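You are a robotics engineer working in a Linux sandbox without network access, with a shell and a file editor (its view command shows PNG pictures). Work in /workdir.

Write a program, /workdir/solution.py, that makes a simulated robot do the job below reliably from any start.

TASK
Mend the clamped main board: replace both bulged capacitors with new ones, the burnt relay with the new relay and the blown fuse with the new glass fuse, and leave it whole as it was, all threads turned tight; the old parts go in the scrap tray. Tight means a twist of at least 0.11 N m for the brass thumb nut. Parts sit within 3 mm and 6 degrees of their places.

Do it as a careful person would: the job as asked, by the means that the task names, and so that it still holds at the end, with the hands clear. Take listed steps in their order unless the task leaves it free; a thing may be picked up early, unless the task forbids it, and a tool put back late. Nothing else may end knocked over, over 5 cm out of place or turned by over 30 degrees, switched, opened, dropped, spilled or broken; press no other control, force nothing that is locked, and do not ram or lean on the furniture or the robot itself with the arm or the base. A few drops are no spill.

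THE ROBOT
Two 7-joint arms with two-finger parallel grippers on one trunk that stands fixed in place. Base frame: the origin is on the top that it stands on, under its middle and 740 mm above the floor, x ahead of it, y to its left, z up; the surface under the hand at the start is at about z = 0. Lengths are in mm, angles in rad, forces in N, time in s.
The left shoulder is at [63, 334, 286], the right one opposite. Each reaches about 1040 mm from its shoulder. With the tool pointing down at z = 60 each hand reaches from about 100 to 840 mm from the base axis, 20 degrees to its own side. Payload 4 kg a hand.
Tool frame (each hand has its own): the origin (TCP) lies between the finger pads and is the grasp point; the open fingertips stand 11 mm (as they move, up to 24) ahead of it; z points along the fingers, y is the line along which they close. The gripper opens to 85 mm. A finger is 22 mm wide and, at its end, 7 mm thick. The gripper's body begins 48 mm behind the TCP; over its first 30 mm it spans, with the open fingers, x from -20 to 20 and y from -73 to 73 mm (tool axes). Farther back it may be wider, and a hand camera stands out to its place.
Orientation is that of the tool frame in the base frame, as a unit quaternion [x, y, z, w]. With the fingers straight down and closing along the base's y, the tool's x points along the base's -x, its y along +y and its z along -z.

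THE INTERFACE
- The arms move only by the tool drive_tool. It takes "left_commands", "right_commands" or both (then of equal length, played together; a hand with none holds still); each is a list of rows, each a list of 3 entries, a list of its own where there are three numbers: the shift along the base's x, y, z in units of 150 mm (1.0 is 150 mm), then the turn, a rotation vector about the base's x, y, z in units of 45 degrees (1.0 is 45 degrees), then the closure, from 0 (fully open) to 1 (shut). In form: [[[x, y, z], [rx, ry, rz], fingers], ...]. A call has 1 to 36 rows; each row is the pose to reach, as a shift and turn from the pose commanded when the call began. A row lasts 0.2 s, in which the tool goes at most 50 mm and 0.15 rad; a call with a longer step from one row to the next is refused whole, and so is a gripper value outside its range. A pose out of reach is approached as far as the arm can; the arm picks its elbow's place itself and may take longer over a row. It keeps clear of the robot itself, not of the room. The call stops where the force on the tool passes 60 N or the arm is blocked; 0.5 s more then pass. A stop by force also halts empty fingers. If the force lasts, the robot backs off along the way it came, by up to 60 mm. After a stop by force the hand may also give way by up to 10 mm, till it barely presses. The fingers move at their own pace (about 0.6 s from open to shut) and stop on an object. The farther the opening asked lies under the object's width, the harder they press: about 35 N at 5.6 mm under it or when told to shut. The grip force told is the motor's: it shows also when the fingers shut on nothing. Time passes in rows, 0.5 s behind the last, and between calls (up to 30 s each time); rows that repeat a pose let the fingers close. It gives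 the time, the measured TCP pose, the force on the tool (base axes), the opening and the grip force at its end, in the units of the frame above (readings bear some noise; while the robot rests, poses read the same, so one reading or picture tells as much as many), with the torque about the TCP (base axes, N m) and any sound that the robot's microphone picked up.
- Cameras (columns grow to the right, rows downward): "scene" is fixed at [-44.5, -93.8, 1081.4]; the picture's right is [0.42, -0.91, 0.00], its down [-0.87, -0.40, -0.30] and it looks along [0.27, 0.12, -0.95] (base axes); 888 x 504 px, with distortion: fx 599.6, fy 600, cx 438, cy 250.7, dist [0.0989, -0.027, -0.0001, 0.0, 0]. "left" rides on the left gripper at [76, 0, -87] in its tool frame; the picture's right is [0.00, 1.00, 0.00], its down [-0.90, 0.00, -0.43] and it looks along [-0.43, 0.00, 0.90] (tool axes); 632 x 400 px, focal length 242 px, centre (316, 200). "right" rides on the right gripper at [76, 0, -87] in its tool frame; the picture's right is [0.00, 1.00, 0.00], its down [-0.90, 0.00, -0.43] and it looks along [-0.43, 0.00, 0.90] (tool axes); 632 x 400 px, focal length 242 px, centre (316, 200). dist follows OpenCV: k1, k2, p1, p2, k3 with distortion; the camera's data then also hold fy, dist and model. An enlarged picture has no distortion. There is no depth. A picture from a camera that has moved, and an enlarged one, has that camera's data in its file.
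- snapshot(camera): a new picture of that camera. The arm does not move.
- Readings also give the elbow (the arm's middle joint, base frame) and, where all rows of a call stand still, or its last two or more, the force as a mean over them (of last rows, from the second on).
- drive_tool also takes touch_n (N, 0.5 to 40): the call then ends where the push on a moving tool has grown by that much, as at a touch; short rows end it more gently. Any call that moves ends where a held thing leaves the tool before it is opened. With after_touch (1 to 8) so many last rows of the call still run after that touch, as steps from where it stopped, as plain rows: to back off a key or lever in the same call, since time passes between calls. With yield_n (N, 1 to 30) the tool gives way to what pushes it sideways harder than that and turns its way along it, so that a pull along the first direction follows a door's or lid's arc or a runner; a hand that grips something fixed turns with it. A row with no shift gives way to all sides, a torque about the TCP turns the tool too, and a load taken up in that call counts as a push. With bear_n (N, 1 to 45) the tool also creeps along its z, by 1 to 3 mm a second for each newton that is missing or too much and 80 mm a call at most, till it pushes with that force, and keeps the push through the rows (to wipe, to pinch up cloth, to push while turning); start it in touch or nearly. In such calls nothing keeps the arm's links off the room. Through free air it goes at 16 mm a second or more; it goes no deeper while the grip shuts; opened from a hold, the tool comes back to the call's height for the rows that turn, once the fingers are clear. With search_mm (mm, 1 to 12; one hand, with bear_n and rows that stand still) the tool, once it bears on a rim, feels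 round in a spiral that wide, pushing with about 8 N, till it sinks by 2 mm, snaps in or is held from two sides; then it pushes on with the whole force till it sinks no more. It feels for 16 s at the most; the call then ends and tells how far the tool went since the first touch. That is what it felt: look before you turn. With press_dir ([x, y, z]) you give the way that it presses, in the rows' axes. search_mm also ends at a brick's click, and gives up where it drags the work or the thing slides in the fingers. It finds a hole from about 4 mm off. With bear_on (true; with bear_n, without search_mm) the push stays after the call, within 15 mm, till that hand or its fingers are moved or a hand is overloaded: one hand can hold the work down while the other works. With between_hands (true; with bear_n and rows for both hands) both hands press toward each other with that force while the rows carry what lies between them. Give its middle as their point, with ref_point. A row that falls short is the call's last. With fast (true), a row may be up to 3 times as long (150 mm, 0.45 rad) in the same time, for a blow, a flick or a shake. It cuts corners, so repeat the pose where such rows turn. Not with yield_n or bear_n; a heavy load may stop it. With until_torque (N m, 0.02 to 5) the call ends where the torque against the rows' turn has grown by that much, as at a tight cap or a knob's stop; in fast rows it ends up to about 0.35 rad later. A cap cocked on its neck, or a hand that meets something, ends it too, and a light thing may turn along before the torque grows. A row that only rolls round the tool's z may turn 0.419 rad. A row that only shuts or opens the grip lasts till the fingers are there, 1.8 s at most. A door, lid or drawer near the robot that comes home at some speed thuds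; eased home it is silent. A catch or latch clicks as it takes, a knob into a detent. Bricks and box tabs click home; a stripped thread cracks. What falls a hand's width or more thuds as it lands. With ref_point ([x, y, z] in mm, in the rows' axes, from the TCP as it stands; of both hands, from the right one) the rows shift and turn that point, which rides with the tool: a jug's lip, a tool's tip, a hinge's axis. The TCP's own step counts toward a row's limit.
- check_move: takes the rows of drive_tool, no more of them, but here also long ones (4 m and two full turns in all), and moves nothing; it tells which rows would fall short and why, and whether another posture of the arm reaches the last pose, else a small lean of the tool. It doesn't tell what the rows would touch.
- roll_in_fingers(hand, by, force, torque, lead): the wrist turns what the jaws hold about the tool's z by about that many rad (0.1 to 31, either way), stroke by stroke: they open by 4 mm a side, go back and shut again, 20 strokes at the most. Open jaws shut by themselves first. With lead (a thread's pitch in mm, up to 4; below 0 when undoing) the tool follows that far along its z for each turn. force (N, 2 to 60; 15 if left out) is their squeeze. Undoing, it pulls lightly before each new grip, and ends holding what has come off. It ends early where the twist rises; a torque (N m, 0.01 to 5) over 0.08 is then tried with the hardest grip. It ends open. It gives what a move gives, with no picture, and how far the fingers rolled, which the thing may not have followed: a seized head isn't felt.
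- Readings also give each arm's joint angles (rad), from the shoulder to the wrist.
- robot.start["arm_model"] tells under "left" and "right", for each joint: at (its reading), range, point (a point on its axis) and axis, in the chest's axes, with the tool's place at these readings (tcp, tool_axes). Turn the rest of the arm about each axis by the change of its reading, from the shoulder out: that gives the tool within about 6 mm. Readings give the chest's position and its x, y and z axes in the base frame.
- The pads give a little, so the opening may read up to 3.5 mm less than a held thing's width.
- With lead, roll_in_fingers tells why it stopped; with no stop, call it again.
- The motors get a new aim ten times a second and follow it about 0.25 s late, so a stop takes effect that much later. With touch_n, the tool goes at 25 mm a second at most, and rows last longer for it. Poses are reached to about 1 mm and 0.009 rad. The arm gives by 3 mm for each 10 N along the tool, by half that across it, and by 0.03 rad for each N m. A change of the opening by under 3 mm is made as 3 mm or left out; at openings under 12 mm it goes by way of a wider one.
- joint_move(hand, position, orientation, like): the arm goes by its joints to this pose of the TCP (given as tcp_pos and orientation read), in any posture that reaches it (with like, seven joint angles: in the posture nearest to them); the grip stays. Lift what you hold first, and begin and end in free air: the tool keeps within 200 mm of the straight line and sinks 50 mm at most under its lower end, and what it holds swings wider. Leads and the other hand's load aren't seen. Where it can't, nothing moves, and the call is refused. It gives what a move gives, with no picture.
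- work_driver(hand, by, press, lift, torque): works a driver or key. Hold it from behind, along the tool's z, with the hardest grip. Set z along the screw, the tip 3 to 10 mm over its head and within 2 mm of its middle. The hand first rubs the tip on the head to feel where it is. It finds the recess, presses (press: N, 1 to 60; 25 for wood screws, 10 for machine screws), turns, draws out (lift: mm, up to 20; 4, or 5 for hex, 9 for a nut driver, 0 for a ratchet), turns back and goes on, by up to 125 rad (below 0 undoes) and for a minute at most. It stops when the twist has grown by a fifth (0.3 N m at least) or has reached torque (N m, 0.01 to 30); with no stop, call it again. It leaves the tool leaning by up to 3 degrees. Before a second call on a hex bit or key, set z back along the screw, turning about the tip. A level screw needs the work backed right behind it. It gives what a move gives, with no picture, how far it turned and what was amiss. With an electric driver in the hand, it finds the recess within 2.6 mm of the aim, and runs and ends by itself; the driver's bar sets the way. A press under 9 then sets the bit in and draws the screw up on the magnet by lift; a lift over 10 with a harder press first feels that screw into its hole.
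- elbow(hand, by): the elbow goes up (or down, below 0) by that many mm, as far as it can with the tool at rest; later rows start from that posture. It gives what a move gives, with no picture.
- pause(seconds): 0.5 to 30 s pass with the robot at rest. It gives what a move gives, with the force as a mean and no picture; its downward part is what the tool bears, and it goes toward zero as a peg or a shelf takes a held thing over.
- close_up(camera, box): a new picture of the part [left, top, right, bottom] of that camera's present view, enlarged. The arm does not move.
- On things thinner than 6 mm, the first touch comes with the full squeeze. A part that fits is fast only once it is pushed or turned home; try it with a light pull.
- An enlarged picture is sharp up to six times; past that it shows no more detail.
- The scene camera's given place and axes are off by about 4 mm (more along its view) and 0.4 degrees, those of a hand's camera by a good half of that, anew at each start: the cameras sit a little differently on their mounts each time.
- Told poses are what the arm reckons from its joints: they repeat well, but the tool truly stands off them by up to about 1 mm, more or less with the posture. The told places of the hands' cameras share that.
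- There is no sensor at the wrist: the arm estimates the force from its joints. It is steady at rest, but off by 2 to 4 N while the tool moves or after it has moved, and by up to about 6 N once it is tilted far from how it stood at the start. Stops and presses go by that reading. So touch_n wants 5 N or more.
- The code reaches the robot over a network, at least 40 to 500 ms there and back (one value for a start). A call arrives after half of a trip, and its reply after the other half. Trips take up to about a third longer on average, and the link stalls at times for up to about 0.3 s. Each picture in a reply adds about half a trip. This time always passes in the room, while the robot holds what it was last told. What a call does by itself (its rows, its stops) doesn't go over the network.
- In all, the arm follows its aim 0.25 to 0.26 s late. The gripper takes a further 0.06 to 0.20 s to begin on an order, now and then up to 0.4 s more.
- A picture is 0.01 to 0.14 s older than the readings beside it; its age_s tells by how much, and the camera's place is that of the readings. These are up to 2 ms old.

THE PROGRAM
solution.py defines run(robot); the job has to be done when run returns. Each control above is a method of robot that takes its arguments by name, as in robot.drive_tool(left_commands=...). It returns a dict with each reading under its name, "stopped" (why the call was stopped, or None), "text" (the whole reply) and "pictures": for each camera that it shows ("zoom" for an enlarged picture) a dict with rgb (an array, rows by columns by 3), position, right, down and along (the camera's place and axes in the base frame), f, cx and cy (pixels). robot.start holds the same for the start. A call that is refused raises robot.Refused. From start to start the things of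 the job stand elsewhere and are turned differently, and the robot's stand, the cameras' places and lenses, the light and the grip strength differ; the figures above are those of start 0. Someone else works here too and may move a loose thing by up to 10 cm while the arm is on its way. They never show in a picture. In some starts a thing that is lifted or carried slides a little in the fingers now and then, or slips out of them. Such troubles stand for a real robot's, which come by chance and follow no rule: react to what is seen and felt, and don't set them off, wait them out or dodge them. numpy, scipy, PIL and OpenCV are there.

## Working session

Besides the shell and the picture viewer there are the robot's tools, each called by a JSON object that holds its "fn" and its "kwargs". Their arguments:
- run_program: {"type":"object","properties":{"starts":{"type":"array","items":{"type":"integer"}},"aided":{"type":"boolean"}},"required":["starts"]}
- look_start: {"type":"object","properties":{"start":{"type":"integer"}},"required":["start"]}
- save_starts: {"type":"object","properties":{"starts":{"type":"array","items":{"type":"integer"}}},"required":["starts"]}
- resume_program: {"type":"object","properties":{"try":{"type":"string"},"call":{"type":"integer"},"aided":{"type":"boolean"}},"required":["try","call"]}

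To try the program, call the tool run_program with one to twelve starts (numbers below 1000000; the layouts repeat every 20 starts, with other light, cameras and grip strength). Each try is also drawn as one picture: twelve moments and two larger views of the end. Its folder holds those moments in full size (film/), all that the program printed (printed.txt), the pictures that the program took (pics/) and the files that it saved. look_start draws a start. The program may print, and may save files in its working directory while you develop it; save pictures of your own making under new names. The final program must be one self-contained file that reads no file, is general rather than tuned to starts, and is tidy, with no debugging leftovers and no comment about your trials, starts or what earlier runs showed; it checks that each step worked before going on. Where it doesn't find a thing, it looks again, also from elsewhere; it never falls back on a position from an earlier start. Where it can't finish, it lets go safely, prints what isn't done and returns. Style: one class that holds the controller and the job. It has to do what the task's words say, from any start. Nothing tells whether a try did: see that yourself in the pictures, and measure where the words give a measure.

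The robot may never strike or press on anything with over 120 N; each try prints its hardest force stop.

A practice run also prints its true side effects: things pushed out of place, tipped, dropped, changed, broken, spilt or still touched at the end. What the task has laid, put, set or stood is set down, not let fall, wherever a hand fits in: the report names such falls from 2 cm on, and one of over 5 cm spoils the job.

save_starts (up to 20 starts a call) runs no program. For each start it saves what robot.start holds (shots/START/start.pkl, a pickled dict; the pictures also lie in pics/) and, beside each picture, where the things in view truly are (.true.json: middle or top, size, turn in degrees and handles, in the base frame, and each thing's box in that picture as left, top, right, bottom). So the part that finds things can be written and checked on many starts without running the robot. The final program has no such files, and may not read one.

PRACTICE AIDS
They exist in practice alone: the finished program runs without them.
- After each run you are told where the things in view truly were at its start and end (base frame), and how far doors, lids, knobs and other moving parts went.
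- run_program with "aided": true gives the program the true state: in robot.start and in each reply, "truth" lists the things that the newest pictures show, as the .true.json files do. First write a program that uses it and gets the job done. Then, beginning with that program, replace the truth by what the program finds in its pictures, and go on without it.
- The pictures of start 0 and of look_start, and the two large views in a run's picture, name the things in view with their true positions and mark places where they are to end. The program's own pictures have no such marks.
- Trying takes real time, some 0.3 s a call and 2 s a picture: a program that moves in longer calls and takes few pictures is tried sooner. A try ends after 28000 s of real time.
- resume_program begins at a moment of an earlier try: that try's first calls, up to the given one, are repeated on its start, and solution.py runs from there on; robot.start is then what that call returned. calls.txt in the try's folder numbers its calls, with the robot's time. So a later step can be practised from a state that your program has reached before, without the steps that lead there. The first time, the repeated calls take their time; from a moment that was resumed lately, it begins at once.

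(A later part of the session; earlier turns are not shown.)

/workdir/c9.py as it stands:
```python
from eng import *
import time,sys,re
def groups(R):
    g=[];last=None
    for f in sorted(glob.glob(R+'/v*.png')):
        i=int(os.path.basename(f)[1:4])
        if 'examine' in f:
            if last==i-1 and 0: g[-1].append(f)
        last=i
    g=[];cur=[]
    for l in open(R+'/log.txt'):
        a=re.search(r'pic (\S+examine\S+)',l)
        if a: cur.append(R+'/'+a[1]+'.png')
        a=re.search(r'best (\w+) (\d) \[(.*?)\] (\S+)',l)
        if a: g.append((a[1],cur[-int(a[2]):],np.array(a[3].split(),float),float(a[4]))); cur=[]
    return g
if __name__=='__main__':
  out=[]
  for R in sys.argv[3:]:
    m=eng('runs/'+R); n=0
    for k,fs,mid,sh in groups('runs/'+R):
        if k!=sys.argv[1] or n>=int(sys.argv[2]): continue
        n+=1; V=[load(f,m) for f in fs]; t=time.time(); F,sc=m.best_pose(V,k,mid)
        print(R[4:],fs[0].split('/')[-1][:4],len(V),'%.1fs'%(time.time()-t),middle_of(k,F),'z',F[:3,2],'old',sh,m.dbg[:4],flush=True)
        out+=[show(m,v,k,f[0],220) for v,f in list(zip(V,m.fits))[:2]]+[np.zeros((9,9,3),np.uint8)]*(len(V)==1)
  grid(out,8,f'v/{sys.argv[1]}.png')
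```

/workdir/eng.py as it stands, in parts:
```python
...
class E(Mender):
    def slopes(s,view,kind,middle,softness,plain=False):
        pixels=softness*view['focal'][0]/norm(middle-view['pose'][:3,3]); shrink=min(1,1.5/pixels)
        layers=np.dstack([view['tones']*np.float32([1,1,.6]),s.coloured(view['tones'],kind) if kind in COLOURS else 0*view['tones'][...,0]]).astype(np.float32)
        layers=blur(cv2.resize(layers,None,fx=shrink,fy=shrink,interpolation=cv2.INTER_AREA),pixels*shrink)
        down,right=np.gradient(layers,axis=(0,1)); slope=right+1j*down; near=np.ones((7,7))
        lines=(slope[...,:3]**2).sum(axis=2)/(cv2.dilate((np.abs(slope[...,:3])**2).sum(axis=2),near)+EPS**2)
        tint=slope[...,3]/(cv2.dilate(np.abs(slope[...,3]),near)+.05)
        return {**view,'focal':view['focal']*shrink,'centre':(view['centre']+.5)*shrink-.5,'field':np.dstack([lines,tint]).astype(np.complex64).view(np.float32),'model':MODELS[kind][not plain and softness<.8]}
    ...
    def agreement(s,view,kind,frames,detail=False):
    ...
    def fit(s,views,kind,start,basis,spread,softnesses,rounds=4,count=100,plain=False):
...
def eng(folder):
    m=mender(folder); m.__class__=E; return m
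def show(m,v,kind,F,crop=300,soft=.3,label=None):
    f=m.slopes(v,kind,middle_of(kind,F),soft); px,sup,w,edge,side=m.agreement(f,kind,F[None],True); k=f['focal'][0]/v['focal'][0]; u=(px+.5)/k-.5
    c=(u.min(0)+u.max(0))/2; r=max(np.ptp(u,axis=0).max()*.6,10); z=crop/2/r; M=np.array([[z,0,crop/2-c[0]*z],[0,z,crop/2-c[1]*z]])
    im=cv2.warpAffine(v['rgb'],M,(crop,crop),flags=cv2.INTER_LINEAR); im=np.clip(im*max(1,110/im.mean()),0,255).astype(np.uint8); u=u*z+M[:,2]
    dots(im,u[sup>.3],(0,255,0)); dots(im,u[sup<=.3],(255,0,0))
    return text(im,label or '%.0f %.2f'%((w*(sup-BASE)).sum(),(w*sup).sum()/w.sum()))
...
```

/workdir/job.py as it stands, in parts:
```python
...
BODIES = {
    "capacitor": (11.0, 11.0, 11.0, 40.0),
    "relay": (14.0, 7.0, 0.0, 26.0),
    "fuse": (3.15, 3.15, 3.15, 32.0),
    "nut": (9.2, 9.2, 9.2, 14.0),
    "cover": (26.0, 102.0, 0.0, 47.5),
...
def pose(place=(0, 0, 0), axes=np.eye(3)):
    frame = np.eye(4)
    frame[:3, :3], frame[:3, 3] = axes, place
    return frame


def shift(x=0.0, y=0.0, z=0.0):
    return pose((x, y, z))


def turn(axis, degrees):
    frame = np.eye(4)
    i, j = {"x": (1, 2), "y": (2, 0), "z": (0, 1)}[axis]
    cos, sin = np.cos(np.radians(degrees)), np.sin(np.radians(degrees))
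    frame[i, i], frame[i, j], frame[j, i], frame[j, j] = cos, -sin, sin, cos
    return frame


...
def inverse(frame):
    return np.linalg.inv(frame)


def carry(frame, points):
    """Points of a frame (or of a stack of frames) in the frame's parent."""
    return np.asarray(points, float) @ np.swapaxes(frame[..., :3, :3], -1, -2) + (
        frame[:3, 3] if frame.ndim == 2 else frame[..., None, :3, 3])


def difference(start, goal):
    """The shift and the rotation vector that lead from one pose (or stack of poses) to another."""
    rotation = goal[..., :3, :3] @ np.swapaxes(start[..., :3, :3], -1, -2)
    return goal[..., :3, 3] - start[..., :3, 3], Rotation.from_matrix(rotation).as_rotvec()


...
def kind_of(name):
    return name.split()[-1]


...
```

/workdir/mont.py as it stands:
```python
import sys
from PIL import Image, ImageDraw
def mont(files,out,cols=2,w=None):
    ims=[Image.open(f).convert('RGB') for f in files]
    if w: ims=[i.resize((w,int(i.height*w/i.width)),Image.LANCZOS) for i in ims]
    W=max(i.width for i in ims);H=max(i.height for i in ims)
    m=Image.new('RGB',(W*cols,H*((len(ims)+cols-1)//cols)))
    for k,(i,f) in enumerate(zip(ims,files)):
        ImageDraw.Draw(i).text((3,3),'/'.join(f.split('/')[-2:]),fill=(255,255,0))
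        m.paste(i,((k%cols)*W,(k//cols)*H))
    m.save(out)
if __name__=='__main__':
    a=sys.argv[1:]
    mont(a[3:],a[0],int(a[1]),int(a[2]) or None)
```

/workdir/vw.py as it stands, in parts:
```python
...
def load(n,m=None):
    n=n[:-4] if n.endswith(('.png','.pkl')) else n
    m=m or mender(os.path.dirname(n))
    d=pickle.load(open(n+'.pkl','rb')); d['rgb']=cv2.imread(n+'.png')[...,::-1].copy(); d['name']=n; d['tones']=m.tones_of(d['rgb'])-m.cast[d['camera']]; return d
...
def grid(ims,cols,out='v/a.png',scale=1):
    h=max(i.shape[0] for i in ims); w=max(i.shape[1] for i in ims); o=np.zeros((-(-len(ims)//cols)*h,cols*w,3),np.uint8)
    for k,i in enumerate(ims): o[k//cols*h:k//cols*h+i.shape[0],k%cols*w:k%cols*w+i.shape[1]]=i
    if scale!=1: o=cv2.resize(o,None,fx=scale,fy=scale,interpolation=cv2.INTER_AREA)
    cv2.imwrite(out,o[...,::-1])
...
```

```bash
cd /workdir && cat > c12.py <<'E'
from c9 import *
out=[]
def held(v): return [(h,*x) for h,x in v['held'].items() if x]
R='runs/014_start217'; m=eng(R)
L=lambda i:load(glob.glob(f'{R}/v{i:03d}*.png')[0],m)
for i in (109,110,111,112,113,114,120,121,122,123,124,125,127,133,134):
    v=L(i); h,n,g=held(v)[0]; k=kind_of(n); T=v['tool'][h]; F=T@g; own=h==v['camera']
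    res=[]; t=time.time()
    for rep in range(3):
        at=F@shift(z=BODIES[k][3]/2)
        B=pose(at[:3,3],np.c_[np.cross(T[:3,1],F[:3,2]),T[:3,1],F[:3,2]])
        G=m.fit([v],k,F,B,(2.5,.3,2.5,.5,5,.5) if own else (4,4,3,5,5,1),(2,1,.5),4,80,True)[0]
        if k=='capacitor':
            c=G@np.array([turn('z',a) for a in np.arange(-30,31,2.)]); G=c[np.argmax(m.agreement(m.slopes(v,k,at[:3,3],.5),k,c))]
        G,sc=m.fit([v],k,G,B,(.7,.2,.7,.4,2,2) if own else (1,1,1,2,2,2),(.5,.3,.2),4,80)
        w,r=difference(inverse(T)@F,inverse(T)@G); res.append(np.r_[carry(inverse(T)@G,(0,0,-6)),np.degrees(r),sc])
    print(i,'own' if own else 'other','%.1f'%((time.time()-t)/3),carry(g,(0,0,-6)),np.mean(res,0),'+-',np.ptp(res,axis=0))
    out.append(show(m,v,k,G,330))
grid(out,5)
E
OMP_NUM_THREADS=1 python3 c12.py
```

```text
109 own 0.8 [ 8.77 -0.   14.59] [ 7.13  0.04 16.69  2.54 -1.07 -0.28 55.52] +- [0.07 0.02 0.09 0.08 0.07 0.02 0.16]
110 own 0.8 [ 1.14  0.17 20.16] [ 2.15 -0.38 22.36  0.26 -5.   -0.42 38.68] +- [0.29 0.2  0.29 0.46 0.13 0.24 0.67]
111 other 0.7 [-5.19  0.3   8.27] [  1.33  -1.69  10.64 -11.07  -9.73   0.2   16.86] +- [1.05 0.09 0.34 3.39 0.32 1.02 4.43]
112 other 0.8 [-5.19  0.3   8.27] [ 0.37 -1.93  9.65 12.47 -6.78 -9.24  2.15] +- [1.73 0.26 0.61 7.26 0.57 2.74 2.03]
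113 own 0.8 [-0.35 -0.01 49.2 ] [-0.93  0.42 53.89  1.16  2.83  2.5  96.14] +- [0.06 0.06 0.05 0.07 0.06 0.08 1.35]
114 own 0.9 [-1.88  0.52 56.29] [-2.56 -0.39 56.65  0.4   0.59  1.19 30.85] +- [0.04 0.09 0.03 0.15 0.02 0.24 0.25]
120 own 0.8 [ 9.32  0.   14.38] [ 9.41  0.69 14.56 -4.88 -0.9   0.5  48.46] +- [0.27 0.36 0.39 0.94 0.34 0.49 0.94]
121 own 0.8 [ 7.21  0.81 20.56] [ 8.66 -0.47 13.49 -6.36  8.01 -0.52 52.57] +- [0.33 0.12 0.29 0.43 0.12 0.14 5.59]
122 other 0.9 [-5.14 -0.45  9.77] [ -4.64   0.42   3.05  -0.98   7.1    3.27 -21.59] +- [0.34 0.08 0.08 0.33 0.39 0.17 0.31]
123 other 0.8 [-5.14 -0.45  9.77] [-2.05 -1.75  9.03 16.41 -5.74 -8.27 -9.45] +- [ 9.96  3.96  3.07 33.63 19.2  20.72 68.  ]
124 own 0.8 [-0.    0.02 49.22] [ 1.01 -0.5  50.52  0.28  1.07 -1.68 89.06] +- [0.06 0.06 0.11 0.09 0.22 0.23 3.02]
125 own 0.8 [ 0.47 -0.36 51.38] [  0.84   0.41  50.74  -0.34  -0.2  -12.91  73.28] +- [0.27 0.23 0.3  0.29 0.06 0.8  8.96]
127 own 0.9 [ 0.51  0.58 51.36] [ 0.75  0.17 52.52 -0.25 -0.84 -3.67 69.99] +- [0.06 0.04 0.1  0.05 0.09 0.17 1.05]
133 own 0.4 [16.14 -0.   11.64] [20.84  0.23 12.37  0.28 -7.58 -0.26 56.48] +- [0.04 0.03 0.06 0.21 0.01 0.08 0.06]
134 own 0.4 [19.78  0.27 13.99] [20.82 -0.83 13.78 -0.74 -0.79 -0.01 51.71] +- [0.3  0.1  0.53 0.07 0.14 0.18 1.12]
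```

View /workdir/v/a.png

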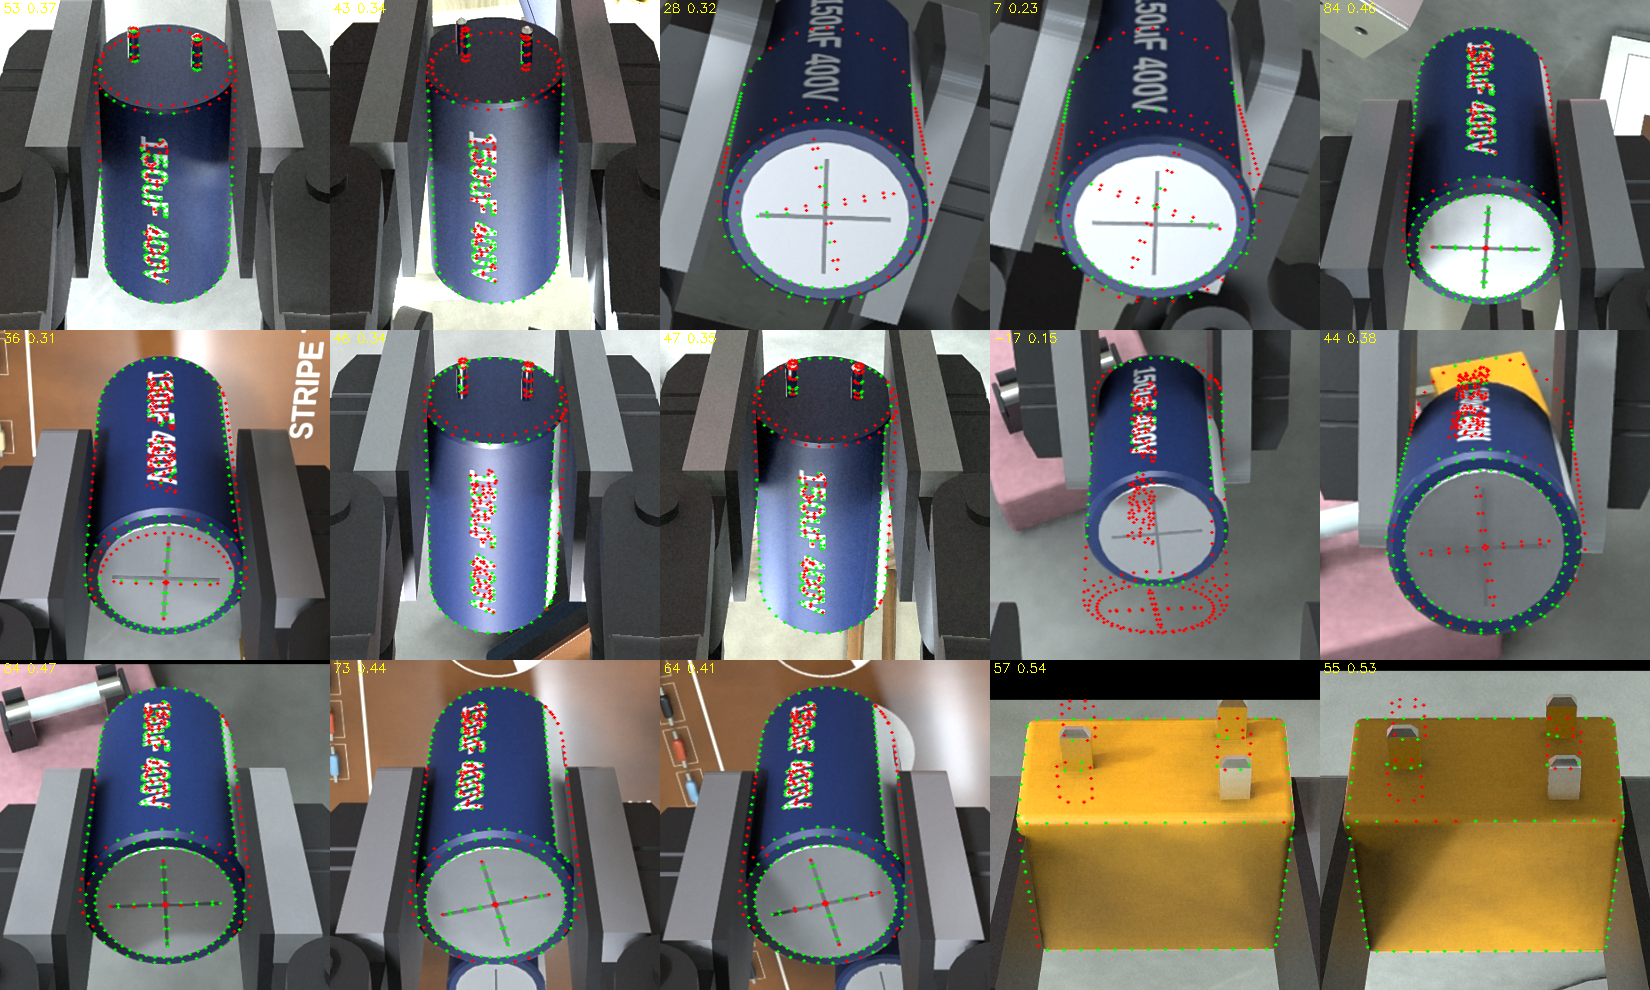

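```bash
cd /workdir && ls runs/01[345]*/v*nut*.png runs/01[345]*/v*fuse*.png | grep -v spare_fuse | sed 's/runs.//; s/_start//; s/.png//' | tr '\n' ' '; R=runs/015_start22; python3 mont.py v/a.png 4 420 ${R}2/v02[4-7]*.png $(ls ${R}1/v*fuse*.png | grep -v "spare_fuse\|tray" | head -8)
```

```text
014201/v043_measure_hold_left_nut 014201/v044_measure_hold_right_nut 014205/v045_measure_hold_left_nut 014205/v046_measure_hold_right_nut 014208/v040_measure_hold_left_nut 014208/v041_measure_hold_right_nut 014217/v040_measure_hold_left_nut 014217/v041_measure_hold_right_nut 015220/v024_glance_fuse 015220/v025_measure_hold_fuse 015220/v026_tray_spots_fuse 015220/v027_tray_spots_fuse 015220/v028_measure_hold_fuse 015220/v029_glance_new_fuse 015220/v030_measure_hold_new_fuse 015221/v024_glance_fuse 015221/v025_measure_hold_fuse 015221/v026_tray_spots_fuse 015221/v027_tray_spots_fuse 015221/v028_measure_hold_fuse 015221/v029_glance_new_fuse 015221/v030_measure_hold_new_fuse 015221/v031_measure_hold_new_fuse 015221/v032_x_new_fuse 015222/v024_measure_hold_right_nut 015222/v025_glance_right_nut 015222/v026_measure_hold_right_nut 015222/v027_measure_hold_right_nut 015226/v024_measure_hold_left_nut 015226/v025_measure_hold_right_nut 
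```

View /workdir/v/a.png

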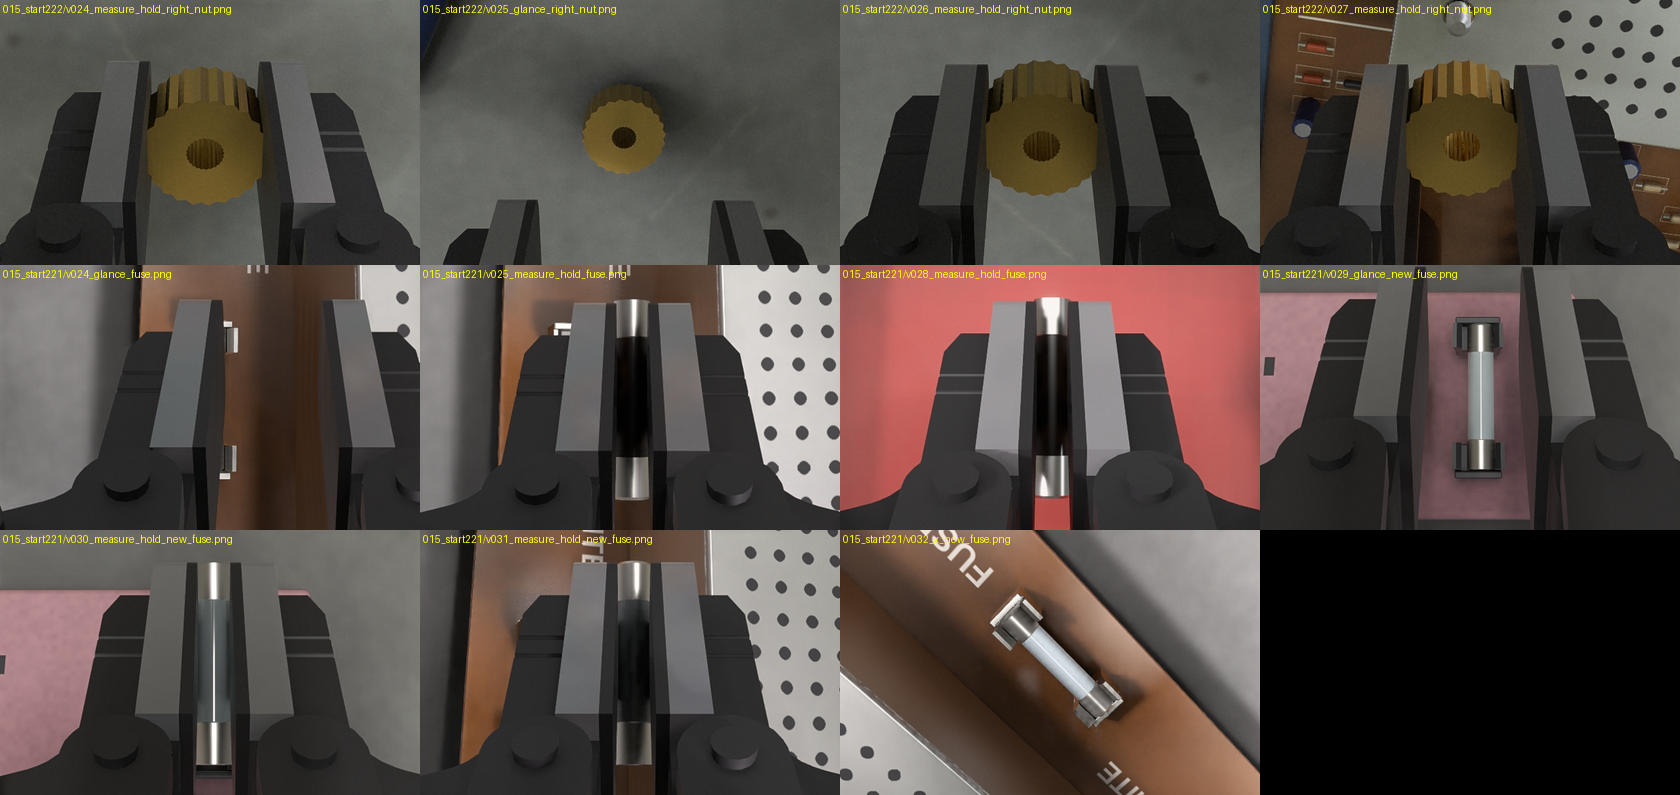

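```bash
cd /workdir && for r in runs/01[1345]*; do echo "== $r $(tail -1 $r/log.txt | cut -c1-25)"; grep -h "slipped" $r/log.txt | cut -c1-200 | head -8; done; tail -12 runs/014_start217/printed.txt | cut -c1-300
```

```text
== runs/011_start102 [144 t=376 r=547] pic v01
== runs/011_start106 [147 t=383 r=519] pic v01
[145 t=377 r=512] FAIL the cover slipped out of the right hand
== runs/011_start107 [138 t=428 r=589] FAIL th
[124 t=404 r=551] FAIL the right nut slipped out of the right hand
== runs/011_start109 [151 t=362 r=491] pic v01
[73 t=178 r=248] FAIL the left nut slipped out of the right hand
== runs/011_start113 [156 t=396 r=556] pic v01
== runs/011_start116 [159 t=392 r=563] pic v01
== runs/013_start200 [72 t=168 r=270] FOUND ne
== runs/013_start202 [65 t=148 r=250] FOUND ne
== runs/013_start209 [138 t=320 r=527] best re
== runs/014_start201 [1005 t=1682 r=2676] TROU
== runs/014_start205 [279 t=610 r=928]    d r 
[191 t=442 r=653] TROUBLE RuntimeError('the cover slipped out of the right hand') take_cover_off/glide/drive/play/check_hold
== runs/014_start208 [215 t=486 r=727] TROUBLE
== runs/014_start217 [1287 t=2368 r=3700]    d
[404 t=855 r=1321] TROUBLE RuntimeError('the first new capacitor slipped out of the right hand') plug_in/fetch/hand_over/meet/travel/<genexpr>/swing/check_hold
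[430 t=911 r=1407] TROUBLE RuntimeError('the first new capacitor slipped out of the right hand') plug_in/fetch/pick_up/take/glide/drive/play/check_hold
== runs/015_start220 [127 t=200 r=270] TROUBLE
== runs/015_start221 [98 t=244 r=321] pic v032
== runs/015_start222 [127 t=442 r=625]    d r 
== runs/015_start226 [189 t=463 r=650]    d r 
Trouble: no hand gets the new relay by its top.
Trouble: no hand gets the new relay by its top.
Traceback (most recent call last):
  File "solution.py", line 1993, in mend
    self.attempt(self.clip_in if old == "fuse" else self.plug_in, new, old)
    ~~~~~~~~~~~~^^^^^^^^^^^^^^^^^^^^^^^^^^^^^^^^^^^^^^^^^^^^^^^^^^^^^^^^^^^
  File "solution.py", line 2055, in attempt
    r=super().attempt(wrap,*a); s.results.append(r); return r
  File "solution.py", line 1983, in attempt
    raise RuntimeError(trouble)
RuntimeError: no hand gets the new relay by its top
calls 1287 t 2368.0 real 3700
```

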